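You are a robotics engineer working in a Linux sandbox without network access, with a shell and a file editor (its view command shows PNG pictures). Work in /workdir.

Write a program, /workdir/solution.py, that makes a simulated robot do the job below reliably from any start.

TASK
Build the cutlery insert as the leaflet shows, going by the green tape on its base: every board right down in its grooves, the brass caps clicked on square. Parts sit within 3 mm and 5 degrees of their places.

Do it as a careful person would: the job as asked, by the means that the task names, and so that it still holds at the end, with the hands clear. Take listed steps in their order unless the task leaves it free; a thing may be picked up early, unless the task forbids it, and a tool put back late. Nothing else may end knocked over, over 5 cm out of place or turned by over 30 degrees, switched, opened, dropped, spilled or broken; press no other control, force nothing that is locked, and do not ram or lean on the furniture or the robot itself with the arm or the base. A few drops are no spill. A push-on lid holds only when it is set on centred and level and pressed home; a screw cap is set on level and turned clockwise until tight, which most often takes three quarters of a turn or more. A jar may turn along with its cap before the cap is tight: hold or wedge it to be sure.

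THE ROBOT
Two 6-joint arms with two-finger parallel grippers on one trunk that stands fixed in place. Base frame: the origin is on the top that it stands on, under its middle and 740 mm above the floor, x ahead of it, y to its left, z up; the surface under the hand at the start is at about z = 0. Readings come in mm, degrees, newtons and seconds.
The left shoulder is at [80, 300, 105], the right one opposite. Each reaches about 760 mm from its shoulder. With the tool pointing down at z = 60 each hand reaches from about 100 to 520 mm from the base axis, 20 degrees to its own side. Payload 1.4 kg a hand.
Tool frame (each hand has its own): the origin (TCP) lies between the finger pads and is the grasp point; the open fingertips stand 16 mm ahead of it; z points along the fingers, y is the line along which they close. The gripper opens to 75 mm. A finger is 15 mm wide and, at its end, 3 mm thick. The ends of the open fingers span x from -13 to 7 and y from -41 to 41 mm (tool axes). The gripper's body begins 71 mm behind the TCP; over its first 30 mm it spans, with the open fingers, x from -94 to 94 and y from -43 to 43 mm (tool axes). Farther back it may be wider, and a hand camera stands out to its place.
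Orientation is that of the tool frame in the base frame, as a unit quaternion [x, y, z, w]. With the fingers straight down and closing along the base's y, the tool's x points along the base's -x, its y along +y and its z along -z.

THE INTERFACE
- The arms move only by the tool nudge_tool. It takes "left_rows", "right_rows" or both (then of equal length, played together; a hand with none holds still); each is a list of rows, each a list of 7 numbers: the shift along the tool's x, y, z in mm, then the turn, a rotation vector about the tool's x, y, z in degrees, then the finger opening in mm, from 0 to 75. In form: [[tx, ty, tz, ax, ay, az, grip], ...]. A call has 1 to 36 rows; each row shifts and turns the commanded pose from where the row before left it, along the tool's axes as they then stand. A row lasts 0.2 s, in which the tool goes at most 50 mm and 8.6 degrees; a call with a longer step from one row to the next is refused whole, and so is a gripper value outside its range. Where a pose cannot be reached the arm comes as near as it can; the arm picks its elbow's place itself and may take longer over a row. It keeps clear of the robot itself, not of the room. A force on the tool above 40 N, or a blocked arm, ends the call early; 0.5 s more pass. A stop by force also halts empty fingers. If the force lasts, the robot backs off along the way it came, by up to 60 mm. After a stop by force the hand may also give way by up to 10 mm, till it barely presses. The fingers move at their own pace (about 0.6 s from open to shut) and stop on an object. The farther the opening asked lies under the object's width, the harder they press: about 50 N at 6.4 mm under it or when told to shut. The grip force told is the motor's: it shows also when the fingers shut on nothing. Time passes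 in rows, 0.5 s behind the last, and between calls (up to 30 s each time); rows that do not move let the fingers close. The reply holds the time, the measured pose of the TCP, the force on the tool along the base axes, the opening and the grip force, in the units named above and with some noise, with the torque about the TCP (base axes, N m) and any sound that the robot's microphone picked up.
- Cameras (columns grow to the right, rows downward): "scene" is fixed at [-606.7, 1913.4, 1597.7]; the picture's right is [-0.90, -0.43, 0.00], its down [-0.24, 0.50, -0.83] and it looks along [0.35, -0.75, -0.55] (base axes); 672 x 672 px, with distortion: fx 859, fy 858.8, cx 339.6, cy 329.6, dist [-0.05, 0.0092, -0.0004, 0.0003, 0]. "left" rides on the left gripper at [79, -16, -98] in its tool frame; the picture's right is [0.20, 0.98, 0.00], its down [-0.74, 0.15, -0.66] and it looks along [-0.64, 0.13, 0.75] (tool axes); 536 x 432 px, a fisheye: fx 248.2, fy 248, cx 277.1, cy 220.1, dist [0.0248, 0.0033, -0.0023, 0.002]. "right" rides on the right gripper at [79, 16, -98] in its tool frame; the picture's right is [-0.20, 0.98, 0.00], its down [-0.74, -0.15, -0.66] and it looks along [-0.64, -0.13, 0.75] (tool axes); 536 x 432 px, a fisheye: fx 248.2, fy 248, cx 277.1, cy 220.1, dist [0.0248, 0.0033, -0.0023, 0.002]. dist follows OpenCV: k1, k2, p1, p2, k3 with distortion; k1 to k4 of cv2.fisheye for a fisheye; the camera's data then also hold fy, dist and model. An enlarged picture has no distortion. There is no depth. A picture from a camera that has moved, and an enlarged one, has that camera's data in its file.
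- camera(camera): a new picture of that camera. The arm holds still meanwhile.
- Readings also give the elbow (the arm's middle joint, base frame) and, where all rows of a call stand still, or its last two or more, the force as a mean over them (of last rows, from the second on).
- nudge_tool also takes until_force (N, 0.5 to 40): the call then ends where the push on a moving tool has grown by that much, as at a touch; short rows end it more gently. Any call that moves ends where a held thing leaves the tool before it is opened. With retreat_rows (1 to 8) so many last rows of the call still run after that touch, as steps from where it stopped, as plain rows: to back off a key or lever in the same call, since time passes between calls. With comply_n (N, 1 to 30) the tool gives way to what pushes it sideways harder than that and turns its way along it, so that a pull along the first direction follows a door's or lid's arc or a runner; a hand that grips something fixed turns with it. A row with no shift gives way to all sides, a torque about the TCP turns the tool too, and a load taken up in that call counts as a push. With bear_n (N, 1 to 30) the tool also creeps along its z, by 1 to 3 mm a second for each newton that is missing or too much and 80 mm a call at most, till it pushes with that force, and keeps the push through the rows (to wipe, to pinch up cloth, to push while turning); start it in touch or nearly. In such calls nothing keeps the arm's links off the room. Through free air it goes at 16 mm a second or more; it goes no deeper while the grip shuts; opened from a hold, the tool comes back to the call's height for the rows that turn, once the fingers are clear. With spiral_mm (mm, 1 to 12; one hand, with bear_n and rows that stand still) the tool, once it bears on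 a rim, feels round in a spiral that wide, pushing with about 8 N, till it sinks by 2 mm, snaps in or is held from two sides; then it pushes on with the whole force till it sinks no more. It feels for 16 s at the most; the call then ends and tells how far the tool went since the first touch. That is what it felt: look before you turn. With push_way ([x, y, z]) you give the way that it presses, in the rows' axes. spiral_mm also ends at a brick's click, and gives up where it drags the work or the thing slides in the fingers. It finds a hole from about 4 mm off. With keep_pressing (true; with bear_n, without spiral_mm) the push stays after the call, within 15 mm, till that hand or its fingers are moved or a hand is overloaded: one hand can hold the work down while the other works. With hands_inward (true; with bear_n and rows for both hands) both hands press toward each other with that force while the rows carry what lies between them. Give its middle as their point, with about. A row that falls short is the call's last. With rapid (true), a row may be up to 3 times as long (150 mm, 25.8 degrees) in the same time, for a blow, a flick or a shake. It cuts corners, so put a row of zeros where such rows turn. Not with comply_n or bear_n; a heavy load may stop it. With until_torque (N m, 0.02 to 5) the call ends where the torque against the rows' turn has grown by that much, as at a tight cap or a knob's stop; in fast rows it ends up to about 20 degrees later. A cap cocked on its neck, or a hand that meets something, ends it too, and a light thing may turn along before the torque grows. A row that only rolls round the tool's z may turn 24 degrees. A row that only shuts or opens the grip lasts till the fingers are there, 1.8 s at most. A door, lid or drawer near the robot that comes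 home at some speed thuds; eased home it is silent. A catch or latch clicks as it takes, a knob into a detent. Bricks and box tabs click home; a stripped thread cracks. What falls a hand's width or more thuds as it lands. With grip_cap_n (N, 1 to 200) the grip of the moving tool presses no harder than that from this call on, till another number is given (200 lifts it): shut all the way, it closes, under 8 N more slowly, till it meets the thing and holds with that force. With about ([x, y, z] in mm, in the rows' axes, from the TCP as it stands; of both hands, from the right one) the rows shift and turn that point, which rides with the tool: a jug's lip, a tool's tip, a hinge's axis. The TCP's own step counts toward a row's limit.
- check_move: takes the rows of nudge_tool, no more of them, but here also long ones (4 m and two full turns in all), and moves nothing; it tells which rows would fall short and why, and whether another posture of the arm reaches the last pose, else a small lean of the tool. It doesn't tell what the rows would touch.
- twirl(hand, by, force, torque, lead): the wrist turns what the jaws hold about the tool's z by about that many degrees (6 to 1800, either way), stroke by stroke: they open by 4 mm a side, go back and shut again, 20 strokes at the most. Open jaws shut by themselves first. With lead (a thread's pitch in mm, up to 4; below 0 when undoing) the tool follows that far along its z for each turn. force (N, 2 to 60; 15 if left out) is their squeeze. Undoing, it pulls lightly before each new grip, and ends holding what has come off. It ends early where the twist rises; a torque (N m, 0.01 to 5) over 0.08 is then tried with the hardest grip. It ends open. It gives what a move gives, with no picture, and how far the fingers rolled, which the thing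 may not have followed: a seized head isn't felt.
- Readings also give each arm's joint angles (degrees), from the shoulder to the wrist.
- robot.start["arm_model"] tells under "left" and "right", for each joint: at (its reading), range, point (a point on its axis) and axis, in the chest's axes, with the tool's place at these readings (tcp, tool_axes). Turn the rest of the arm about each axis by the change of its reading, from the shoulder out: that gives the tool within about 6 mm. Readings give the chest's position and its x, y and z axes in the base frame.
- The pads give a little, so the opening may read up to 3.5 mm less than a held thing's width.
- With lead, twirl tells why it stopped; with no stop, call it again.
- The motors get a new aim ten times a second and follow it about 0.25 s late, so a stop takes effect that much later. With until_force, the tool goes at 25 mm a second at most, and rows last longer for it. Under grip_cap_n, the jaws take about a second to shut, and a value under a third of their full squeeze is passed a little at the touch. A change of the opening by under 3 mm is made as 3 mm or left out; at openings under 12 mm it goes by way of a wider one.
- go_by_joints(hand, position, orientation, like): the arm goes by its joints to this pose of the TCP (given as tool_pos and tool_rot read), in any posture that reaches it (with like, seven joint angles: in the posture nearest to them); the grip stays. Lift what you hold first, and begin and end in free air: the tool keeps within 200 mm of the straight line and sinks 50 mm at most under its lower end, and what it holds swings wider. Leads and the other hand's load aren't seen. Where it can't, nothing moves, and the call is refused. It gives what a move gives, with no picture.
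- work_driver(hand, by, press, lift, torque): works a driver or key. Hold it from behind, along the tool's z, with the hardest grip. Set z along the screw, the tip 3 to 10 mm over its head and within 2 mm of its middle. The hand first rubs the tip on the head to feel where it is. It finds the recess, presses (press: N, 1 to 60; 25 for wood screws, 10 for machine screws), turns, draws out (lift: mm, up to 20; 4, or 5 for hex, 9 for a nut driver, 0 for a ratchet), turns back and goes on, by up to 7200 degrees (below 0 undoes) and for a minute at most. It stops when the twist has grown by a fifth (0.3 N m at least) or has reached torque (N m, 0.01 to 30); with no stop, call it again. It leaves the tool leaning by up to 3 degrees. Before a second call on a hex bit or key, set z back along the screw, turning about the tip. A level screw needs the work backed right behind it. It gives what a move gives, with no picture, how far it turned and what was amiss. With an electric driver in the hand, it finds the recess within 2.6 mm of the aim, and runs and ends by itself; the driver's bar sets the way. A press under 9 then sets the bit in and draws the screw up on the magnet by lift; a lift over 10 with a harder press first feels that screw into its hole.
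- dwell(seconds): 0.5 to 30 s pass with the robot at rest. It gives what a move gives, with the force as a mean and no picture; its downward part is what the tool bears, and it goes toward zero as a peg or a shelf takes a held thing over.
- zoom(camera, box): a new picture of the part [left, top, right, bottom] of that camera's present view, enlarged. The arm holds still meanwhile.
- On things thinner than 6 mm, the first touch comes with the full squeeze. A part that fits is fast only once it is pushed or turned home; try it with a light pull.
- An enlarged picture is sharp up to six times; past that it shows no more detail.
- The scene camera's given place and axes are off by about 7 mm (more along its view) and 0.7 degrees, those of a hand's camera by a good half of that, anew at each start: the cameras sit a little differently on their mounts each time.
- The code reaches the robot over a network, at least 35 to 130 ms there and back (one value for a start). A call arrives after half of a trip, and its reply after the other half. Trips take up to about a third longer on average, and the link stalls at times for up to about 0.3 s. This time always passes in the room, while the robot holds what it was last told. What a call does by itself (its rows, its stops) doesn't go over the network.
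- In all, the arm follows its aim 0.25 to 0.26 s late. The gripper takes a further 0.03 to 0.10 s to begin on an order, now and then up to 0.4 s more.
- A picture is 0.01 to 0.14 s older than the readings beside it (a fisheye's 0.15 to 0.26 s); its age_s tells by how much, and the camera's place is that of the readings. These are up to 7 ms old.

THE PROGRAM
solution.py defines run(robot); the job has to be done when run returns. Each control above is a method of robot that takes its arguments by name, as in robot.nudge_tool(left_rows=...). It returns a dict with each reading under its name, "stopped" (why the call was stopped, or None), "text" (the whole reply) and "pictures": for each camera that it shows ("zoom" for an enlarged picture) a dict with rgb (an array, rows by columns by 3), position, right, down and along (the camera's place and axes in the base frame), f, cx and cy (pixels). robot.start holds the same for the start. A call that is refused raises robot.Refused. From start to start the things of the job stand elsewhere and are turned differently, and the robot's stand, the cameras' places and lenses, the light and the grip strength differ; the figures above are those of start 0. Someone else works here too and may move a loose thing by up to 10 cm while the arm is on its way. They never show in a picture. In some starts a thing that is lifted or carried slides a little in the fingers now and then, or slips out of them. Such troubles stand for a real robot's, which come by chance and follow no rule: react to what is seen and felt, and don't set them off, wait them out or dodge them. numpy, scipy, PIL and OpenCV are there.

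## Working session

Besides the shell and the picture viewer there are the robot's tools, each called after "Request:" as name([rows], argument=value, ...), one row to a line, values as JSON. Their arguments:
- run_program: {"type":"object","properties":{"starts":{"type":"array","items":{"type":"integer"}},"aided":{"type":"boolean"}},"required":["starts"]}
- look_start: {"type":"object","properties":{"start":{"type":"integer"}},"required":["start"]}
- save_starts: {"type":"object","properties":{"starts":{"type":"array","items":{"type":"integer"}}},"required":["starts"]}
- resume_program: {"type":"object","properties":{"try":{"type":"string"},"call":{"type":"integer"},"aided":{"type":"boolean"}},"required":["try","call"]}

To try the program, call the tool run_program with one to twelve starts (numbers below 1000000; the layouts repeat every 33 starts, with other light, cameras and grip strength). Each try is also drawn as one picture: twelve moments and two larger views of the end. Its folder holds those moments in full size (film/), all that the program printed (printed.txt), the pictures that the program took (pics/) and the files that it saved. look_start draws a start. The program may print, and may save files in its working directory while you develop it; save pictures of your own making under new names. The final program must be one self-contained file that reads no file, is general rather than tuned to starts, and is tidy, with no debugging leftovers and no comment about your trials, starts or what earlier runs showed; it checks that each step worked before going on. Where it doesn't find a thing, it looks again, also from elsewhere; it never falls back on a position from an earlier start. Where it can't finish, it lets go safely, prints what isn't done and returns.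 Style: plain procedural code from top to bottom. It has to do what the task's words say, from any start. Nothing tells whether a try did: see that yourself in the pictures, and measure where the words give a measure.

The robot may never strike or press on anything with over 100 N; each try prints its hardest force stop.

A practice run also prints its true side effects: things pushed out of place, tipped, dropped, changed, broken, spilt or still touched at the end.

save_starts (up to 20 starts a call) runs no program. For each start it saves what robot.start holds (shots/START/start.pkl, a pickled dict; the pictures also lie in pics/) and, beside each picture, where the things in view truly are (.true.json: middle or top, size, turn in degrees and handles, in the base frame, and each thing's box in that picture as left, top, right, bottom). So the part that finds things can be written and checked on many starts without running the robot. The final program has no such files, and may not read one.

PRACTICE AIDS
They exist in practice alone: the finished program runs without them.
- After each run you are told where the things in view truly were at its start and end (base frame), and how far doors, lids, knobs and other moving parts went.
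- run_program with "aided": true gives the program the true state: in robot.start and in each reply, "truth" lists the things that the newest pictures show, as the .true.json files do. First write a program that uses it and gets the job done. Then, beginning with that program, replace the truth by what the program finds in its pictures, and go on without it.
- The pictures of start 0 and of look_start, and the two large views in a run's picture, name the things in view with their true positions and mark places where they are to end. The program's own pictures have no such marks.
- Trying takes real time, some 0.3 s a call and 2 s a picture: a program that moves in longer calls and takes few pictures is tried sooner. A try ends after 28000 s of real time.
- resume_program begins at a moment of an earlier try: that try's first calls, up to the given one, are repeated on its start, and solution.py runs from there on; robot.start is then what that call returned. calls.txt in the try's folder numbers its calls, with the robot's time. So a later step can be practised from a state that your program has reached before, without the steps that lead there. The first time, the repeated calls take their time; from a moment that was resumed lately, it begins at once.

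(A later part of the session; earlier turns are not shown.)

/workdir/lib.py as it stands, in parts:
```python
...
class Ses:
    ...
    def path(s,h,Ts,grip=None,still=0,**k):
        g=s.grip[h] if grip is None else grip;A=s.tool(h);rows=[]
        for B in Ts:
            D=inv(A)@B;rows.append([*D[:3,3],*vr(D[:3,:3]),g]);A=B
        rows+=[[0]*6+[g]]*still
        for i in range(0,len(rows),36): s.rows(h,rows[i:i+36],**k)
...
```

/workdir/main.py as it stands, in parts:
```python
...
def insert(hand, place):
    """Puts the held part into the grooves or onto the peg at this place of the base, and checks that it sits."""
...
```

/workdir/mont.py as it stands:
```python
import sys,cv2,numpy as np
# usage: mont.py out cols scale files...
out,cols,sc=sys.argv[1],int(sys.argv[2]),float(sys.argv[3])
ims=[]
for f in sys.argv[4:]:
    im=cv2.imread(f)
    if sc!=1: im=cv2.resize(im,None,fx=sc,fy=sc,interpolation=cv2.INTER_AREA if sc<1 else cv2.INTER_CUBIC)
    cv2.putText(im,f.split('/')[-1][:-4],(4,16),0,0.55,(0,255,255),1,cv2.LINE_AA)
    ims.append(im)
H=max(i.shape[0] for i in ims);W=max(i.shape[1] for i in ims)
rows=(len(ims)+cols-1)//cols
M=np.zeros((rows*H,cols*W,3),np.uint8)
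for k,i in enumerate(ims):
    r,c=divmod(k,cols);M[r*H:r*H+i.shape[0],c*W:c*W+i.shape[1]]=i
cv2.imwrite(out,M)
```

```bash
cd /workdir && awk '/checkpoint/{f=1} f' runs/017_start2/log.txt | cut -c1-200 | head -150
```

```text
443  checkpoint 168 real 425
443  plan long wall [357.06 318.71  54.8 ] left grip [-28.   0. -22.] -6.00 lean 0 to [-128.    0.   58.] -90.00 cost 2.83 1.65
471 [181] part long wall share 0.92 n 285 sd [0.28 0.14 0.99 0.15 0.4  0.07] 0.80 [-2.14 -1.49  1.55 -0.3   1.07 -0.14]
471 [182] part long wall share 0.79 n 263 sd [0.89 0.17 1.44 0.17 0.72 0.08] 0.06 [-10.75   1.82   5.62   0.32   0.66  -0.26]
471 [183] part long wall share 0.72 n 201 sd [0.45 0.24 0.92 0.19 0.63 0.11] 0.15 [-5.79 -1.88  1.86 -0.36  1.54 -0.13]
471 [184] part long wall share 0.70 n 210 sd [0.36 0.28 1.81 0.21 0.71 0.12] 0.18 [11.55  2.03  4.97  0.42 -0.38 -0.19]
471 [185] part long wall share 0.90 n 259 sd [0.25 0.13 1.25 0.15 0.74 0.08] 0.59 [-2.29 -1.33  4.15 -0.22 -1.68 -0.31]
471 [186] part long wall share 0.77 n 249 sd [0.91 0.14 1.22 0.16 0.75 0.08] 0.05 [-10.58   1.4    4.68   0.29   2.15  -0.35]
476 [187] part long wall share 0.93 n 297 sd [0.24 0.13 0.89 0.14 0.43 0.07] 0.75 [-0.15 -1.29 -0.42  0.13 -0.42 -0.23]
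480  down [-0.63 -0.26 -0.66  0.07  0.09  0.09] F [-0.6  0.4  0.5] 31.80 
482  shut [-0.48  0.05 -0.3  -0.05  0.21  0.1 ] F [-0.9  0.6  0.4] 11.50 
485 [188] held long wall share 1.00 n 83 sd [0.3  0.27 1.44 0.16 0.86 0.15] 0.61 [ 0.14 -0.8  -0.32  0.63 -0.6  -0.01] [(0.73), (0.72), (0.68), (0.7)]
494 [189] held long wall share 0.95 n 231 sd [0.18 0.23 1.23 0.13 0.67 0.12] 0.81 [ 0.8   0.7  -1.36 -0.33 -1.63 -0.33] [(0.83), (0.83), (0.82), (0.82)]
494 [190] base left share 0.96 n 700 sd [0.09 0.08 0.2  0.06 0.09 0.04] [-2.08 -0.67  0.68 -0.47  0.29 -0.07]
494  off [0.23 0.93 8.53] [ 0.32  0.02 64.43 -0.58 -0.33 -0.22]
499 [191] held long wall share 0.97 n 233 sd [0.18 0.2  0.88 0.13 0.52 0.1 ] 0.80 [ 0.1  -0.11 -0.73  0.09  0.28  0.01] [(0.83), (0.83), (0.82), (0.84)]
499 [192] base left share 0.96 n 660 sd [0.1  0.08 0.22 0.06 0.09 0.04] [-1.93 -0.82  0.94 -0.42  0.23 -0.07]
499  off [1.17 1.44 3.02] [-0.39 -0.87 55.39 -0.17  0.44  0.2 ]
503 [193] held long wall share 0.97 n 235 sd [0.19 0.23 1.24 0.13 0.68 0.12] 0.80 [ 0.37  0.32 -0.62  0.    0.3   0.05] [(0.84), (0.81), (0.84), (0.83)]
503 [194] base left share 0.95 n 652 sd [0.09 0.09 0.21 0.06 0.09 0.04] [-1.8  -1.3   0.61 -0.37  0.2  -0.09]
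503  off [0.78 0.96 0.89] [ 1.24  0.33 57.37  0.07  0.16 -0.12]
508  felt [-1.84  1.26 -2.64 -0.3  -0.08  0.13] F [ 0.5 -0.5 -0.3] 11.40 
508 [195] held long wall share 0.92 n 78 sd [0.27 0.32 1.46 0.18 0.81 0.18] 0.79 [ 0.51 -0.7  -2.01 -0.42  0.62 -0.23] [(0.79), (0.77), (0.74), (0.8)]
508  sunk [38.53 38.51 35.09 35.07]
511  home [ -4.23  -0.51 -32.45  -1.28  -2.25   0.27] F [-0.7  0.8 24.3] 11.50 
511 [196] held long wall share 0.93 n 80 sd [0.3  0.34 1.39 0.19 0.81 0.19] 0.78 [ 0.39  0.05 -1.4  -1.41  2.91 -0.33] [(0.78), (0.79), (0.79), (0.69)]
511  sunk [34.68 34.67 30.39 30.37]
512  home [ -3.07  -1.69 -28.66  -1.12  -2.24   0.35] F [-1.7  2.4 25.8] 11.50 
512 [197] held long wall share 0.96 n 82 sd [0.31 0.34 1.41 0.18 0.81 0.18] 0.81 [ 0.36  0.36 -1.24 -0.29  0.99  0.16] [(0.83), (0.83), (0.83), (0.81)]
512  sunk [32.79 32.68 22.15 22.04]
514  home [ -3.13  -2.3  -27.45  -0.8   -2.24   0.25] F [-2.3  2.5 31.1] 11.50 
514 [198] held long wall share 0.96 n 84 sd [0.31 0.31 1.15 0.18 0.68 0.17] 0.79 [ 0.05  0.04 -1.43  0.35  0.91 -0.01] [(0.82), (0.8), (0.82), (0.79)]
514  sunk [33.04 32.93 16.69 16.58]
516  RETRY
518 [199] held long wall share 0.60 n 150 sd [0.26 0.28 0.89 0.46 0.54 0.15] 0.77 [ 0.15  0.07 -0.86 -0.31  0.01 -0.07] [(0.51), (0.51), (0.49), (0.45)]
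518 [200] base left share 0.39 n 225 sd [0.77 0.31 0.68 0.13 0.15 0.16] [-3.22  1.69 -3.69  0.61  0.66 -0.33]
518  off [ 2.25 16.61 12.93] [ 0.63 -9.85 60.43 -3.65  2.86 -1.04]
523 [201] held long wall share 0.62 n 155 sd [0.26 0.27 0.87 0.46 0.51 0.14] 0.79 [-0.37  0.05 -1.19 -0.17  1.5   0.29] [(0.53), (0.51), (0.53), (0.44)]
523 [202] base left share 0.34 n 210 sd [0.79 0.74 0.65 0.13 0.16 0.17] [-3.93 -0.32 -3.58  0.04  0.92 -0.11]
523  off [ 4.38 15.39 15.68] [ -2.01 -10.21  49.09  -2.87   2.41  -0.79]
527 [203] held long wall share 0.94 n 228 sd [0.26 0.24 0.83 0.13 0.46 0.13] 0.80 [ 0.6   0.14 -0.53 -0.27  1.22 -0.33] [(0.81), (0.81), (0.81), (0.79)]
527 [204] base left share 0.42 n 275 sd [0.32 0.49 0.49 0.1  0.15 0.09] [-4.72 -3.24 -0.18 -0.44  0.56 -0.33]
527  off [ 5.94  5.12 14.14] [-3.14 -2.77 50.87 -1.78  2.5  -0.37]
531 [205] held long wall share 0.94 n 239 sd [0.27 0.26 0.91 0.13 0.49 0.13] 0.79 [ 0.18  0.23 -0.73 -0.58  0.86  0.08] [(0.81), (0.81), (0.78), (0.81)]
531 [206] base left share 0.44 n 299 sd [0.29 0.36 0.48 0.09 0.15 0.08] [-3.13 -4.86  2.69 -1.23  0.34  0.11]
531  off [ 8.69  5.64 14.71] [-4.97 -3.06 50.91 -1.76  2.7  -0.39]
535 [207] held long wall share 0.95 n 238 sd [0.28 0.3  1.01 0.13 0.54 0.15] 0.78 [ 0.04  0.05 -0.88 -1.05  0.64  0.01] [(0.8), (0.79), (0.78), (0.81)]
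535 [208] base left share 0.16 n 113 sd [0.56 0.23 0.62 0.21 0.16 0.1 ] [ 1.06 -1.12  2.96 -0.34 -0.45 -0.18]
535  off [1.19 7.67 2.43] [-0.8  -4.28 57.98 -1.92  0.37  0.55]
543  felt [-2.77  1.87 -5.24 -0.47 -0.38  0.11] F [-0.4 -0.5 -3.1] 11.80 
543 [209] held long wall share 0.98 n 87 sd [0.4  0.27 0.79 0.17 0.49 0.15] 0.76 [ 0.48  0.41 -1.29 -0.05  3.    0.27] [(0.82), (0.79), (0.8), (0.7)]
543  sunk [49.12 49.22 32.48 32.58]
543  RETRY
546 [210] held long wall share 0.96 n 237 sd [0.47 0.2  0.66 0.13 0.46 0.1 ] 0.60 [ 1.24  0.53 -5.17  2.75  6.59  0.38] [(0.6), (0.7), (0.69), (0.66)]
546 [211] base left share 0.62 n 712 sd [0.11 0.1  0.31 0.07 0.12 0.04] [ 0.03 -0.41  2.71 -0.46  0.33  0.71]
546  off [ 2.68 31.99 50.77] [ 8.09 19.28 82.34  8.96  7.52  0.88]
551 [212] held long wall share 0.98 n 240 sd [0.37 0.23 0.9  0.11 0.44 0.11] 0.66 [-0.97 -0.1  -1.55  0.33  1.78  0.28] [(0.75), (0.75), (0.75), (0.73)]
551 [213] base left share 0.93 n 796 sd [0.08 0.4  0.27 0.07 0.11 0.04] [-0.97  0.63  2.72 -0.43  1.04  0.86]
551  off [ 5.8  34.53 19.82] [ 5.52 21.85 73.34  7.49 -0.6   1.68]
556 [214] held long wall share 0.99 n 242 sd [0.36 0.23 0.89 0.11 0.44 0.11] 0.68 [ 0.43 -0.05  0.18 -0.04 -0.07 -0.13] [(0.77), (0.77), (0.78), (0.77)]
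556 [215] base left share 0.94 n 695 sd [0.08 0.42 0.32 0.07 0.13 0.05] [-2.46  0.9   1.39 -0.51  0.75  0.48]
556  off [2.42 3.22 2.39] [ 2.77  1.82 58.88  0.43 -0.14  0.11]
560 [216] held long wall share 0.99 n 245 sd [0.36 0.2  0.7  0.11 0.36 0.1 ] 0.71 [-0.29 -0.4   0.73  0.05 -0.39  0.08] [(0.79), (0.79), (0.79), (0.81)]
560 [217] base left share 0.93 n 685 sd [0.09 0.43 0.32 0.07 0.13 0.05] [-2.27  0.91  1.24 -0.47  0.73  0.53]
560  off [0.51 0.58 2.25] [ 0.62 -0.98 58.03  0.05 -0.38  0.09]
565  felt [-5.06  0.95 -3.79 -0.24 -1.23  0.53] F [ 0.2 -0.9  0.7] 11.50 
565 [218] held long wall share 1.00 n 91 sd [0.51 0.24 0.72 0.14 0.37 0.12] 0.63 [-0.26  0.37 -2.8   0.02  5.4   0.46] [(0.61), (0.74), (0.7), (0.69)]
565  sunk [52.8  52.9  26.41 26.51]
565  RETRY
568 [219] held long wall share 0.98 n 238 sd [0.4  0.22 0.78 0.11 0.36 0.1 ] 0.65 [ 0.68  0.41 -0.   -0.01  0.07  0.08] [(0.74), (0.74), (0.74), (0.74)]
568 [220] base left share 0.98 n 727 sd [0.08 0.4  0.31 0.07 0.13 0.04] [-1.38  0.67  1.43 -0.48  0.66  0.42]
568  off [ 2.02  2.44 35.46] [ 2.97  0.53 77.96  0.37  4.52  0.31]
573 [221] held long wall share 0.99 n 239 sd [0.4  0.23 0.77 0.11 0.37 0.11] 0.65 [-0.15 -0.53 -0.3   0.08  0.19  0.07] [(0.74), (0.74), (0.72), (0.76)]
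573 [222] base left share 0.94 n 695 sd [0.08 0.42 0.27 0.07 0.11 0.05] [-1.6   1.24  1.66 -0.38  0.83  0.42]
573  off [3.1  1.1  2.39] [-2.25 -1.29 56.2   0.27  0.5   0.24]
576 [223] held long wall share 0.98 n 239 sd [0.41 0.22 0.74 0.11 0.36 0.1 ] 0.64 [-0.12  0.19 -0.02 -0.03  0.01 -0.07] [(0.73), (0.73), (0.73), (0.75)]
576 [224] base left share 0.95 n 697 sd [0.08 0.42 0.25 0.07 0.11 0.05] [-1.54  0.77  1.74 -0.35  0.81  0.32]
576  off [2.91 1.39 3.74] [-1.98 -1.55 55.28 -0.01  0.64  0.17]
581 [225] held long wall share 0.98 n 234 sd [0.4  0.22 0.76 0.11 0.36 0.11] 0.70 [ 0.01  0.3  -0.1   0.11  0.3   0.19] [(0.77), (0.77), (0.76), (0.78)]
581 [226] base left share 0.97 n 719 sd [0.07 0.39 0.19 0.07 0.08 0.04] [-1.84  0.21  1.35 -0.4   0.71  0.28]
581  off [3.38 2.16 1.27] [ 3.47  0.33 57.32  0.18 -0.29 -0.33]
585 [227] held long wall share 0.98 n 236 sd [0.4  0.21 0.73 0.11 0.35 0.1 ] 0.68 [ 0.08 -0.13  0.15 -0.07 -0.14 -0.12] [(0.76), (0.76), (0.75), (0.76)]
585 [228] base left share 0.98 n 718 sd [0.08 0.4  0.22 0.07 0.09 0.05] [-1.05  1.3   1.86 -0.32  0.77  0.41]
585  off [0.8  0.66 2.03] [ 0.81 -1.25 56.02  0.08 -0.33 -0.05]
591  felt [-4.92  0.91 -1.7  -0.   -0.74  0.49] F [-0.5 -1.3 -0.7] 11.50 
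591 [229] held long wall share 0.98 n 86 sd [0.54 0.28 0.83 0.15 0.41 0.14] 0.61 [-0.18 -0.24 -0.97  0.03  2.29  0.12] [(0.72), (0.7), (0.64), (0.62)]
591  sunk [44.37 44.43 34.55 34.61]
591  RETRY
594  TROUBLE a long wall does not go into its place
598 [230] held long wall share 0.97 n 228 sd [0.44 0.21 0.74 0.1  0.33 0.1 ] 0.60 [ 0.63  0.1  -1.25  0.15  0.57  0.1 ] [(0.7), (0.7), (0.7), (0.69)]
598 [231] base left share 0.97 n 697 sd [0.08 0.11 0.11 0.04 0.07 0.04] [-1.62  1.63  0.49  0.27  0.82  0.16]
598  off [ 4.68  2.38 54.54] [ 4.41 -2.54 68.09  0.39 -0.13 -0.1 ]
604 [232] held long wall share 0.97 n 235 sd [0.42 0.21 0.7  0.1  0.32 0.1 ] 0.63 [ 0.06  0.08  0.36 -0.11  0.04 -0.04] [(0.72), (0.71), (0.76), (0.71)]
604 [233] base left share 0.97 n 644 sd [0.08 0.1  0.09 0.03 0.06 0.03] [-2.28  2.51  0.72  0.29  0.73  0.32]
604  off [0.79 2.17 1.15] [ 0.7   1.46 14.89  0.2   0.07 -0.13]
608 [234] held long wall share 0.98 n 234 sd [0.42 0.21 0.69 0.1  0.32 0.1 ] 0.73 [-0.38 -0.17 -0.08 -0.02 -0.14 -0.03] [(0.8), (0.77), (0.75), (0.81)]
608 [235] base left share 0.97 n 645 sd [0.08 0.08 0.1  0.03 0.07 0.03] [-2.47  1.62  0.58  0.28  0.67  0.27]
608  off [1.23 0.86 1.81] [-1.38 -0.18 12.34 -0.34 -0.04  0.15]
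611 [236] held long wall share 0.97 n 233 sd [0.42 0.21 0.7  0.1  0.32 0.1 ] 0.68 [ 0.39 -0.07 -0.2   0.03  0.1  -0.02] [(0.76), (0.76), (0.7), (0.77)]
611 [237] base left share 0.97 n 637 sd [0.08 0.11 0.09 0.04 0.06 0.03] [-2.13  1.08  0.47  0.25  0.66  0.16]
611  off [0.56 0.39 0.88] [ 0.31  0.02 14.48  0.04 -0.13 -0.07]
617  stand [ 2.53 -0.25  0.87  0.    0.42 -0.03] F [ 0.5 -0.6  2.2] 11.50 
623  checkpoint 292 real 706
623  plan long wall [354.36 364.36  53.39] left grip [ 22.   0. -22.] 6.00 lean 0 to [128.   0.  58.] 90.00 cost 4.23 14.58
630 [238] part long wall share 0.98 n 293 sd [0.4  0.12 1.23 0.15 0.49 0.06] 0.82 [-5.4  -1.75  3.85  0.28  1.15 -0.66]
630 [239] part long wall share 0.80 n 276 sd [1.14 0.13 1.27 0.17 0.74 0.08] 0.11 [ 2.53  1.98  5.85 -0.24  0.12 -0.79]
630 [240] part long wall share 0.88 n 284 sd [0.38 0.18 1.55 0.16 0.61 0.07] 0.46 [-6.17 -2.95  3.4   0.34  1.94 -0.6 ]
630 [241] part long wall share 0.72 n 269 sd [0.93 0.18 1.55 0.17 0.7  0.07] 0.06 [ 3.52  3.21  5.25 -0.27 -0.79 -0.73]
630 [242] part long wall share 0.86 n 236 sd [0.4  0.16 1.51 0.16 0.75 0.08] 0.54 [-5.94 -0.48  3.94  0.38 -1.32 -0.9 ]
630 [243] part long wall share 0.74 n 220 sd [1.15 0.15 1.41 0.18 0.77 0.09] 0.11 [ 2.85  0.63  5.05 -0.23  0.96 -0.85]
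634 [244] part long wall share 0.94 n 299 sd [0.3  0.1  0.73 0.13 0.45 0.06] 0.37 [-0.44 -1.   -0.53 -0.06 -0.   -0.08]
638  down [-0.35  0.69 -2.22  0.09 -0.17 -0.15] F [-0.3  0.1  0.3] 31.70 
640  shut [-0.36  0.41 -1.23 -0.03 -0.17 -0.05] F [-0.7  1.3  0.8] 11.50 
642 [245] held long wall share 0.94 n 87 sd [0.34 0.14 0.72 0.16 0.86 0.13] 0.88 [ 1.46 -0.79 -2.8   0.44  0.65 -0.09] [(0.68), (0.86), (0.85), (0.81)]
652 [246] held long wall share 0.65 n 184 sd [0.29 0.13 0.64 0.16 0.7  0.12] 0.67 [-0.79 -0.07 -0.85  0.44 -0.05  0.02] [(0.5), (0.51), (0.51), (0.5)]
652 [247] base left share 0.99 n 573 sd [0.09 0.21 0.23 0.08 0.11 0.05] [-3.12  0.99  2.86 -0.    1.12 -0.26]
652  off [ 0.77  1.31 10.49] [-0.08  0.37 64.56 -0.15 -0.91  0.22]
656 [248] held long wall share 0.67 n 189 sd [0.29 0.13 0.63 0.16 0.71 0.12] 0.69 [-0.02 -0.06 -0.01 -0.11  0.15  0.1 ] [(0.53), (0.53), (0.51), (0.54)]
656 [249] base left share 1.00 n 517 sd [0.09 0.22 0.25 0.07 0.11 0.05] [-2.69  1.02  2.64  0.    0.89 -0.27]
656  off [0.35 0.74 3.27] [ 0.33  0.1  53.83  0.13 -0.03 -0.07]
661  felt [ 0.97  0.72 -3.09  0.13  0.21 -0.1 ] F [ 0.8  0.2 -0.5] 11.50 
661 [250] held long wall share 0.60 n 55 sd [0.35 0.18 0.71 0.28 0.84 0.16] 0.72 [ 0.29 -0.09 -0.3  -0.2   0.08  0.01] [(0.48), (0.48), (0.48), (0.43)]
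661  sunk [39.91 39.85 38.04 37.97]
664  home [ 0.5   1.91 -1.26 -0.08 -0.11 -0.11] F [-0.1  0.6  1.2] 11.50 
664 [251] held long wall share 0.48 n 43 sd [0.35 0.19 0.72 0.47 0.84 0.18] 0.74 [-0.27  0.21  0.48 -0.25  0.23 -0.11] [(0.39), (0.39), (0.4), (0.4)]
664  sunk [2.09 2.06 1.37 1.34]
670 [252] base left share 0.96 n 458 sd [0.09 0.17 0.23 0.08 0.09 0.04] [-3.13  0.22  1.55 -0.02  0.78 -0.29]
670 [253] part long wall share 0.67 n 293 sd [0.21 0.08 0.56 0.37 0.52 0.06] 0.79 [-0.27 -0.38 -0.38 -0.42  0.05 -0.1 ]
670  check [0.32 1.07 0.56] 0.57
670  checkpoint 322 real 775
670  plan long wall [332.09  56.26  58.44] left grip [-28.   0. -22.] -6.00 lean 0 to [-128.    0.   58.] -90.00 cost 1.73 1.69
680 [254] part long wall share 0.98 n 338 sd [0.18 0.12 0.63 0.13 0.41 0.07] 0.85 [-3.69  1.55  0.09 -0.7  -0.59 -0.53]
680 [255] part long wall share 0.71 n 220 sd [0.82 0.18 1.16 0.24 0.52 0.09] 0.04 [-4.18 -1.72 -1.61  0.84  0.1  -0.46]
680 [256] part long wall share 0.67 n 157 sd [0.33 0.3  1.7  0.76 0.72 0.14] 0.20 [-12.42   1.06  -0.6   -0.77  -0.55  -0.48]
680 [257] part long wall share 0.64 n 192 sd [0.32 0.27 1.53 0.43 0.66 0.12] 0.20 [12.48 -1.1  -0.79  1.08  0.35 -0.45]
680 [258] part long wall share 0.97 n 300 sd [0.17 0.15 0.98 0.13 0.51 0.08] 0.85 [-3.68  2.45 -1.15 -0.71 -0.88 -0.56]
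680 [259] part long wall share 0.73 n 261 sd [0.96 0.19 1.25 0.16 0.69 0.1 ] 0.05 [-5.81 -2.41 -1.38  0.77  0.58 -0.52]
686 [260] part long wall share 0.98 n 323 sd [0.2  0.11 0.5  0.12 0.33 0.06] 0.85 [-0.57 -0.53 -0.11 -0.11 -0.02  0.02]
690  down [-0.57  0.02 -0.5  -0.05 -0.19  0.14] F [0.  0.4 0.2] 31.70 
692  shut [-0.13 -0.16  1.16 -0.03  0.32 -0.01] F [ 0.  -0.1 -0.1] 11.50 
694 [261] held long wall share 0.99 n 81 sd [0.3  0.29 1.36 0.17 0.77 0.16] 0.81 [ 0.51  0.34  0.4  -0.51  0.23 -0.11] [(0.86), (0.86), (0.79), (0.85)]
700 [262] held long wall share 0.95 n 226 sd [0.21 0.25 1.22 0.13 0.68 0.13] 0.76 [-0.49 -0.27 -0.01 -0.02 -0.18 -0.07] [(0.79), (0.79), (0.73), (0.8)]
700 [263] base left share 0.94 n 935 sd [0.08 0.09 0.2  0.05 0.11 0.04] [-1.48  0.41  1.37 -0.36  0.23 -0.3 ]
700  off [ 0.93  1.27 11.75] [ 1.94  0.57 66.14 -0.19  0.81  0.21]
704 [264] held long wall share 0.95 n 224 sd [0.21 0.25 1.21 0.13 0.68 0.13] 0.78 [-0.03  0.37  0.44  0.07 -0.13 -0.06] [(0.8), (0.8), (0.77), (0.81)]
704 [265] base left share 0.93 n 877 sd [0.08 0.09 0.21 0.05 0.11 0.04] [-1.47  0.26  1.31 -0.35  0.21 -0.3 ]
704  off [0.97 0.51 1.03] [-0.36 -0.21 57.09 -0.05  0.29 -0.15]
709  felt [-1.2   0.54 -2.3  -0.35 -0.44  0.07] F [ 1.5 -0.5 -2. ] 11.50 
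709 [266] held long wall share 0.98 n 79 sd [0.26 0.3  1.36 0.17 0.77 0.17] 0.84 [-0.04  0.01  0.18  0.04 -0.19 -0.01] [(0.86), (0.86), (0.8), (0.72)]
709  sunk [36.78 36.86 40.82 40.9 ]
```

```bash
cd /workdir/runs/017_start2 && python ../../mont.py /tmp/m.png 1 0.8 ov/194.jpg ov/200.jpg ov/204.jpg && python ../../mont.py /tmp/m2.png 4 0.7 ov/195.jpg ov/196.jpg ov/197.jpg ov/198.jpg; sed -n 185,215p calls.txt | cut -c1-220
```

```text
185 494.2 s zoom
186 494.3 s zoom
187 494.4 s zoom
188 498.6 s nudge_tool
189 498.6 s zoom
190 498.8 s zoom
191 498.9 s zoom
192 502.6 s nudge_tool
193 502.7 s zoom
194 502.9 s zoom
195 503.0 s zoom
196 507.6 s nudge_tool
197 507.7 s zoom
198 510.6 s nudge_tool
199 510.7 s zoom
200 512.3 s nudge_tool
201 512.4 s zoom
202 514.0 s nudge_tool
203 514.1 s zoom
204 515.8 s nudge_tool
205 518.1 s nudge_tool
206 518.2 s zoom
207 518.3 s zoom
208 518.4 s zoom
209 522.9 s nudge_tool
210 523.0 s zoom
211 523.1 s zoom
212 523.2 s zoom
213 527.2 s nudge_tool
214 527.3 s zoom
215 527.4 s zoom
```

View /tmp/m.png

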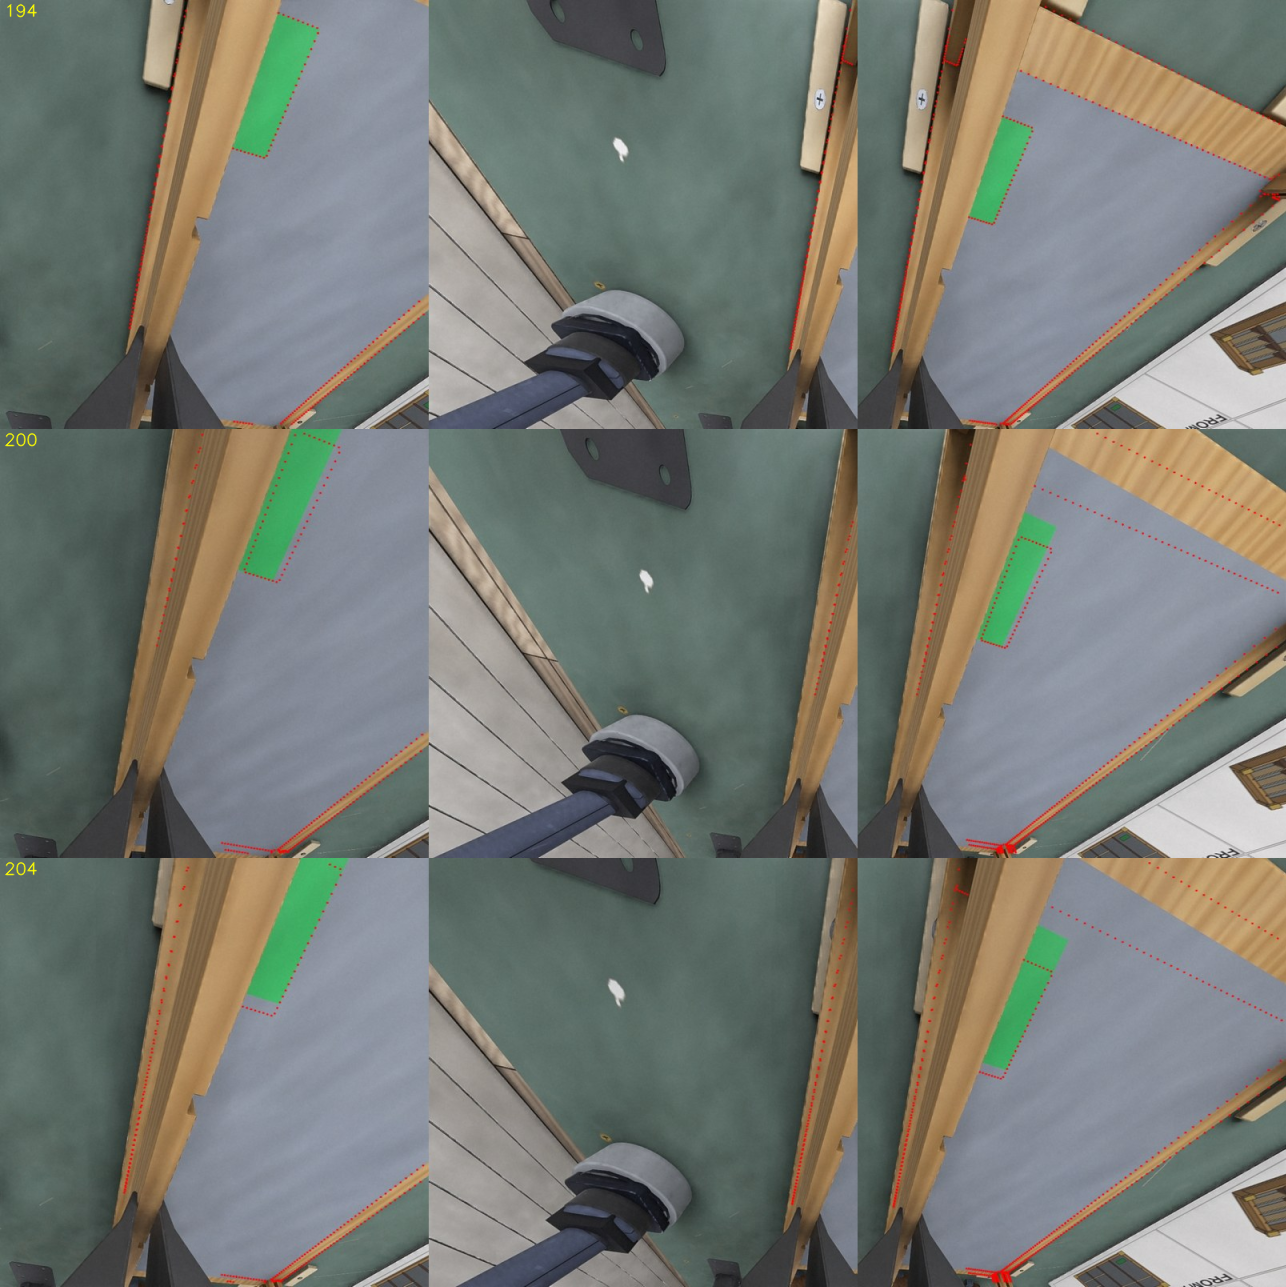

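View /tmp/m2.png

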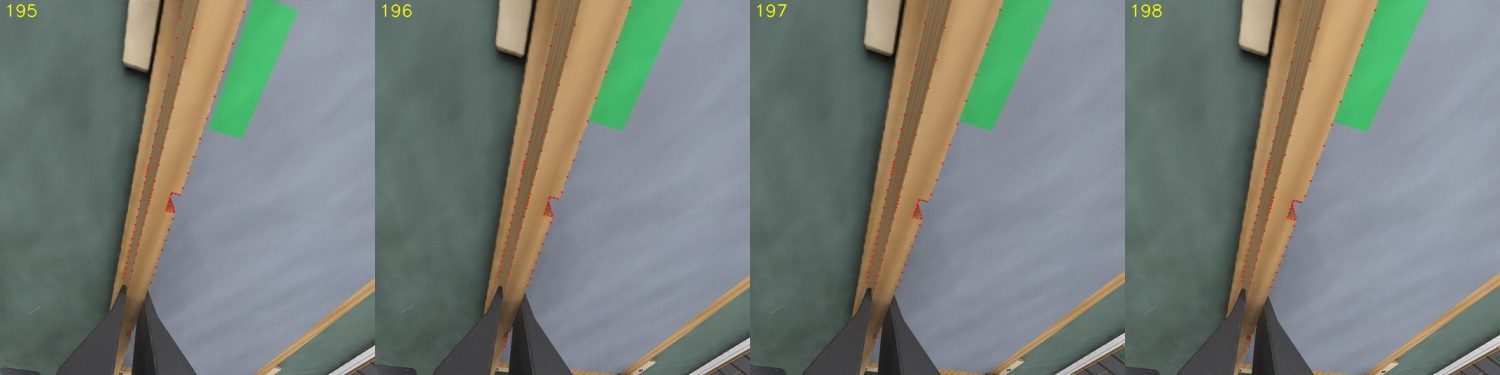

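```bash
cd /workdir/runs/017_start2 && ls; ls pics | sed -n 150,156p; ls pics | wc -l; ls -la --time-style=full-iso log.txt ../017_start7/log.txt survey.pkl ../017_start7/survey.pkl; python - <<'E'
import pickle,sys,json,glob
sys.path.insert(0,'/workdir')
v,t,w=pickle.load(open('survey.pkl','rb'))
print(t[0]);print([x for x in t if 'base' in x['name'] or 'insert' in x['name']][:2]); print(set(x['name'] for x in t))
for s in range(20):
    d=json.load(open(glob.glob('/workdir/shots/%d/pics/*scene.json'%s)[0]))
    print(s,[round(x) for x in d['position']],round(d['f']),end=' | ')
E
df -h /workdir | tail -1
```

```text
calls.txt
ck
film
film.png
log.txt
ov
pics
printed.txt
search1032.pkl
search1105.pkl
search1177.pkl
search340.pkl
search443.pkl
search903.pkl
search952.pkl
solution.py
survey.pkl
191_zoom.png
194_zoom.json
194_zoom.png
196_zoom.json
196_zoom.png
198_zoom.json
198_zoom.png
546
-rw-r--r-- 1 agent agent    47161 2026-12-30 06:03:35.198949735 +0000 ../017_start7/log.txt
-rw-r--r-- 1 agent agent 55492928 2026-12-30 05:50:30.276770737 +0000 ../017_start7/survey.pkl
-rw-r--r-- 1 agent agent    88360 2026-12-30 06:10:06.638818193 +0000 log.txt
-rw-r--r-- 1 agent agent 55492928 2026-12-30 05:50:35.932770483 +0000 survey.pkl
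{'name': 'long oak wall', 'centre': [365.0, 312.0, 29.0], 'size': [363.0, 12.0, 50.0], 'yaw': 0.0, 'tilt': 0, 'foot_top_z': [4.0, 54.0]}
[]
{'walnut divider', 'long oak wall', 'short oak wall', 'beech slat', 'brass corner cap'}
0 [-607, 1913, 1598] 859 | 1 [-83, 17, 630] 318 | 2 [-90, 6, 620] 330 | 3 [-517, -1519, 1582] 859 | 4 [-453, 1860, 1567] 859 | 5 [-93, 1, 618] 310 | 6 [-94, 34, 625] 332 | 7 [-81, -13, 632] 383 | 8 [-388, -1815, 1140] 859 | 9 [-78, -22, 639] 322 | 10 [-95, 14, 618] 286 | 11 [-904, 1658, 1396] 859 | 12 [-465, -1517, 1428] 859 | 13 [-952, -2108, 1189] 859 | 14 [-91, -2, 620] 304 | 15 [-727, 1515, 1265] 859 | 16 [-324, -1676, 1523] 859 | 17 [-89, -40, 633] 375 | 18 [-707, -2158, 1434] 859 | 19 [-700, 2056, 1155] 859 | /dev/vda        252G  3.0G   79G   4% /
```

```bash
cd /workdir && awk '/checkpoint/{f=1} f' runs/017_start2/log.txt | sed 's/ sd \[[^]]*\]//' | cut -c1-170 | sed -n 150,290p | grep -v "^[0-9]* \[[0-9]*\] part .* 0\.[012][0-9] \[" | head -110
```

```text
709  sunk [36.78 36.86 40.82 40.9 ]
712  home [-1.75 -0.93 -2.2  -0.15 -1.05 -0.11] F [ 0.6 -0.4  2.4] 11.50 
712 [267] held long wall share 0.65 n 53 0.82 [ 0.07 -0.14  0.27 -0.12  0.8  -0.22] [(0.57), (0.55), (0.57), (0.56)]
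712  sunk [2.4  2.4  3.94 3.94]
714  home [-1.31 -1.49  0.54  0.18 -0.73 -0.04] F [ 1.  -0.1  9.7] 11.50 
714 [268] held long wall share 0.74 n 52 0.77 [-0.01  1.1  -5.13 -0.09  2.29  0.63] [(0.55), (0.62), (0.55), (0.57)]
714  sunk [  2.68   2.6  -12.33 -12.41]
720 [269] base left share 0.97 n 760 [-1.79 -0.36  1.84 -0.34  0.76 -0.21]
720 [270] part long wall share 0.82 n 385 0.82 [ 0.32  0.79  0.22 -3.   -0.29 -0.11]
720  check [0.59 2.15 1.53] 0.72
720  checkpoint 354 real 845
720  plan short wall [309.11 407.84  54.06] left grip [-30.   0. -22.] -26.00 lean 0 to [   0. -188.   58.] 0.00 cost 2.69 17.28
731 [271] part short wall share 0.91 n 322 0.86 [-2.02 -2.96 -4.14  0.97  1.   -0.29]
731 [272] part short wall share 0.83 n 399 0.65 [ 4.33  4.34  6.04 -1.76  0.12 -0.38]
731 [275] part short wall share 0.79 n 235 0.35 [-3.71 -4.14  7.24  2.03 -0.28 -0.33]
736 [277] part short wall share 0.91 n 374 0.92 [-0.58 -0.59 -0.2   0.09 -0.09  0.08]
740  down [-0.03 -0.77 -0.23  0.09  0.09 -0.02] F [ 0.  -0.4  0.5] 31.70 
742  shut [-0.04 -0.58  0.9   0.01 -0.02 -0.37] F [-0.3  0.1  1.9] 11.40 
744 [278] held short wall share 0.95 n 91 0.87 [ 0.02 -0.36 -1.23  0.6   0.66  0.03] [(0.86), (0.86), (0.86), (0.77)]
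755 [279] held short wall share 0.87 n 228 0.76 [ 0.65 -0.41 -0.21 -0.03 -0.33 -0.1 ] [(0.72), (0.72), (0.75), (0.7)]
755 [280] base left share 0.70 n 927 [ 1.61 -3.68  2.08 -0.52 -0.58 -0.03]
755  off [1.44 6.25 5.39] [-1.09 -5.68 61.84 -0.41 -0.24  0.29]
760 [281] held short wall share 0.89 n 231 0.71 [ 0.62  0.7  -0.07 -0.01  0.28  0.29] [(0.71), (0.72), (0.69), (0.71)]
760 [282] base left share 0.68 n 906 [ 1.05 -2.47  1.78 -0.48 -0.54 -0.05]
760  off [0.96 1.65 1.24] [-0.05 -0.   56.68  0.4   0.42  0.43]
764 [283] held short wall share 0.96 n 251 0.77 [-0.94  0.19 -0.69 -0.26  0.47  0.  ] [(0.8), (0.79), (0.72), (0.79)]
764 [284] base left share 0.71 n 956 [ 0.55 -1.49  1.53 -0.24 -0.4   0.09]
764  off [1.41 2.81 2.26] [-0.43  2.53 56.18 -0.05  0.68 -0.06]
769 [285] held short wall share 0.91 n 239 0.77 [-0.06  0.28 -0.2  -0.19  0.07  0.11] [(0.76), (0.76), (0.79), (0.76)]
769 [286] base left share 0.70 n 942 [ 0.1  -2.    1.32 -0.29 -0.33 -0.13]
769  off [1.13 2.43 0.56] [ 1.5   1.48 57.3   0.07  0.12  0.31]
773 [287] held short wall share 0.95 n 250 0.82 [ 0.2  -0.68  0.06  0.02 -0.06 -0.09] [(0.83), (0.83), (0.83), (0.85)]
773 [288] base left share 0.69 n 917 [ 0.06 -2.42  1.46 -0.31 -0.28 -0.12]
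773  off [0.54 1.07 3.18] [ 0.6  -0.05 54.31  0.6  -0.21 -0.15]
778  felt [-4.22  0.7  -5.59  0.28 -0.66  0.09] F [ 0.5 -1.5  0.3] 11.40 
778 [289] held short wall share 0.94 n 84 0.84 [ 0.29  0.31 -0.9  -0.2   0.06  0.06] [(0.76), (0.76), (0.83), (0.56)]
778  sunk [41.2  41.11 43.76 43.67]
778  RETRY
781 [290] held short wall share 0.92 n 242 0.87 [-0.48  0.27  1.1   0.12 -0.2   0.06] [(0.83), (0.84), (0.81), (0.83)]
781 [291] base left share 0.74 n 1015 [ 0.42 -1.67  1.54 -0.13 -0.27  0.11]
781  off [ 1.27  0.62 16.57] [ 0.68  0.93 71.5  -0.93 -0.93 -0.19]
785 [292] held short wall share 0.90 n 236 0.71 [-0.06 -0.13 -0.12  0.12 -0.04 -0.19] [(0.72), (0.72), (0.65), (0.72)]
785 [293] base left share 0.69 n 927 [ 0.55 -1.5   1.43 -0.23 -0.28 -0.11]
785  off [0.34 1.19 1.12] [ 0.16 -1.45 56.44  0.25  0.25 -0.08]
789 [294] held short wall share 0.94 n 247 0.74 [ 0.08 -0.27  0.17 -0.13  0.11  0.09] [(0.77), (0.77), (0.77), (0.77)]
789 [295] base left share 0.69 n 935 [ 0.88 -0.88  1.17 -0.22 -0.32 -0.01]
789  off [0.29 0.88 0.46] [ 0.72  0.46 57.1  -0.04  0.17  0.13]
794  felt [-3.61  0.   -5.9   0.7  -0.66 -0.08] F [ 0.3 -0.5  0.8] 11.40 
794 [296] held short wall share 0.89 n 82 0.71 [ 0.44  0.73 -1.82 -0.12  0.55  0.1 ] [(0.62), (0.62), (0.59), (0.71)]
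794  sunk [41.37 41.21 41.81 41.65]
798  home [-12.12   1.3  -24.58   1.47  -2.35  -0.26] F [-2.   1.9 10.2] 11.50 
798 [297] held short wall share 0.95 n 75 0.87 [-0.58 -0.38  1.48  0.36 -1.97  0.24] [(0.86), (0.86), (0.86), (0.65)]
798  sunk [21.52 21.3  39.8  39.58]
799  RETRY
801 [298] held short wall share 0.92 n 236 0.86 [ 0.08  0.01  1.24 -0.04 -0.69 -0.15] [(0.83), (0.84), (0.83), (0.82)]
801 [299] base left share 0.73 n 1003 [-0.09 -1.39  1.16 -0.16 -0.14  0.01]
801  off [ 3.84  0.84 35.21] [-1.61  1.11 79.74 -1.75 -5.67 -0.35]
806 [300] held short wall share 0.87 n 226 0.80 [-0.02 -1.37  4.23  0.45 -1.93 -0.71] [(0.71), (0.75), (0.7), (0.71)]
806 [301] base left share 0.70 n 897 [ 1.29 -1.16  1.34 -0.22 -0.34  0.01]
806  off [1.81 7.42 9.1 ] [ 0.07 -5.73 61.5  -0.04 -2.15 -0.87]
810 [302] held short wall share 0.91 n 234 0.74 [ 0.26  0.15  0.26 -0.32  0.08  0.05] [(0.75), (0.75), (0.71), (0.75)]
810 [303] base left share 0.73 n 997 [ 0.12 -1.73  1.46 -0.02  0.04 -0.12]
810  off [0.76 5.84 1.23] [ 0.5   4.91 57.81 -0.08 -0.19  0.46]
815 [304] held short wall share 0.92 n 236 0.76 [-0.9   0.25 -3.35 -0.23  1.84  0.49] [(0.76), (0.77), (0.77), (0.68)]
815 [305] base left share 0.68 n 640 [ 0.4  -1.01  2.21  0.06  0.13 -0.18]
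815  off [ 3.44 16.41  2.35] [  3.77 -11.95  57.51  -3.58   0.62   0.61]
819 [306] held short wall share 0.95 n 244 0.75 [ 0.35  0.8  -0.99 -0.02  0.52  0.11] [(0.78), (0.78), (0.69), (0.76)]
819 [307] base left share 0.72 n 970 [-0.14 -1.07  1.34  0.13  0.01 -0.12]
819  off [0.41 2.31 4.07] [ 0.28  2.06 54.61  0.26  0.78 -0.07]
827  felt [-0.99 -0.12  1.41 -1.    0.16 -0.32] F [ 1.3 -1.6 -0.4] 11.40 
827 [308] held short wall share 0.94 n 79 0.79 [ 0.29 -0.29  0.05  0.13  0.24 -0.3 ] [(0.8), (0.82), (0.77), (0.73)]
827  sunk [35.85 36.04 34.15 34.34]
830  home [ 1.92 -0.14  1.38 -0.89  0.76 -0.02] F [ 0.6 -2.   2.5] 11.40 
830 [309] held short wall share 1.00 n 24 0.43 [ 0.88 -0.39  1.26  0.   -1.15 -0.34] [(0.47), (0.6), (0.42), (0.43)]
830  sunk [-2.24 -2.07 -0.57 -0.41]
836 [310] base left share 0.65 n 776 [ 0.06 -1.91  4.    0.37  0.51 -0.33]
836 [311] part short wall share 0.59 n 201 0.67 [ 2.39 -1.23  2.36 -0.27  0.56  0.03]
836  check [1.91 1.53 3.58] 0.46
836  TROUBLE a short wall is not right down
840  checkpoint 440 real 1065
840  plan short wall [ 337.19 -137.15   62.88] right grip [ 14.   0. -22.] -6.00 lean 0 to [   0. -188.   58.] 0.00 cost 1.73 4.21
866 [316] part short wall share 0.47 n 129 0.31 [-3.21  0.68 -1.78 -0.8  -0.09  0.16]
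866  TROUBLE a short wall is not where it was
870  checkpoint 448 real 1091
870  search ['short wall'] [ 337.19 -137.15   62.88] 4
903  candidate short wall 0.79238474
903 [318] part short wall share 0.49 n 80 -0.01 [-2.88 -3.17  0.35  0.02  0.38  4.41]
903 [321] part short wall share 0.96 n 102 0.47 [-17.17   1.4    0.53  -0.01  -0.28   4.49]
903 [322] part short wall share 0.61 n 94 0.38 [-11.67  -1.21   3.29   0.09  -0.32   5.37]
903 [323] part short wall share 0.73 n 76 0.60 [-10.57  -3.31   2.86  -0.04  -0.12   5.3 ]
903  confirm short wall [ 350. -138.] 175.31 [ 333.   -135.2    52.53] -0.20 hue 0.32 [[(0.14), (0.2), (0.27)], [(0.6), (0.35), (0.53)]]
903  plan short wall [ 333.   -135.2    52.53] left grip [-14.   0. -22.] 10.00 lean 0 to [  0. 188.  58.] 180.00 cost 5.13 14.66
921  TROUBLE a short wall is not where it was
924  checkpoint 470 real 1140
924  search ['short wall'] [ 333.   -135.2    52.53] 4
942  route left 7 3.29 74 [  85.1   24.2   98.4   50.1  122.4 -116.8] [-80. -10.  85.  80.  90.   0.]
948  route right 5 4.00 32 [35.6 15.1 72.5 66.8 90.3  5.3] [ 48.   0.  95.  84. 105.  90.]
952  candidate short wall 0.922581
952 [331] part short wall share 0.67 n 102 0.41 [16.14  0.16  0.92  0.47  0.23 -2.52]
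952  confirm short wall [ 322. -138.] 2.47 [ 338.12 -137.14   52.92] -0.05 hue 0.31 [[(0.19), (0.39), (0.1)], [(0.29), (0.08), (0.12)]]
952  plan short wall [ 338.12 -137.14   52.92] left grip [-14.   0. -22.] 10.00 lean 0 to [  0. 188.  58.] 180.00 cost 6.01 14.66
974 [336] part short wall share 0.89 n 208 0.76 [-1.59  2.83  5.09 -0.26 -0.53  0.27]
974 [338] part short wall share 0.73 n 146 0.59 [-1.44  3.29  5.62 -0.53  0.04 -0.37]
974 [340] part short wall share 0.86 n 146 0.72 [-1.8   2.09  4.2  -1.05  0.2  -0.81]
978  STOP t: 978.1|left_tool_pos: [322.2, 31.9, 29.3]|left_tool_rot: [0.981, 0.016, 0.151, -0.123]|left_contact_force: [-0.2, -2.0, 1.0]|left_ft_torque: [0.02, -0.04, -0.
978  TROUBLE the left hand was stopped: stopped in row 8 (left hand): the force on the tool passed its limit at 52 N (the readings are from after the stop); the commanded
983  checkpoint 494 real 1211
983  plan short wall [ 336.53 -134.31   58.01] left grip [-14.   0. -22.] 10.00 lean 0 to [  0. 188.  58.] 180.00 cost 5.00 14.66
994 [342] part short wall share 0.50 n 136 0.38 [ 4.92 -4.58  3.35 -0.12  0.07 -0.18]
994 [343] part short wall share 0.32 n 78 -0.01 [-8.36  5.31 -0.48  0.11  0.26 -0.56]
```

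```bash
cd /workdir/runs/017_start2 && python ../../mont.py /tmp/m.png 1 0.8 ov/288.jpg ov/311.jpg ov/316.jpg
```

```text
(no output)
```

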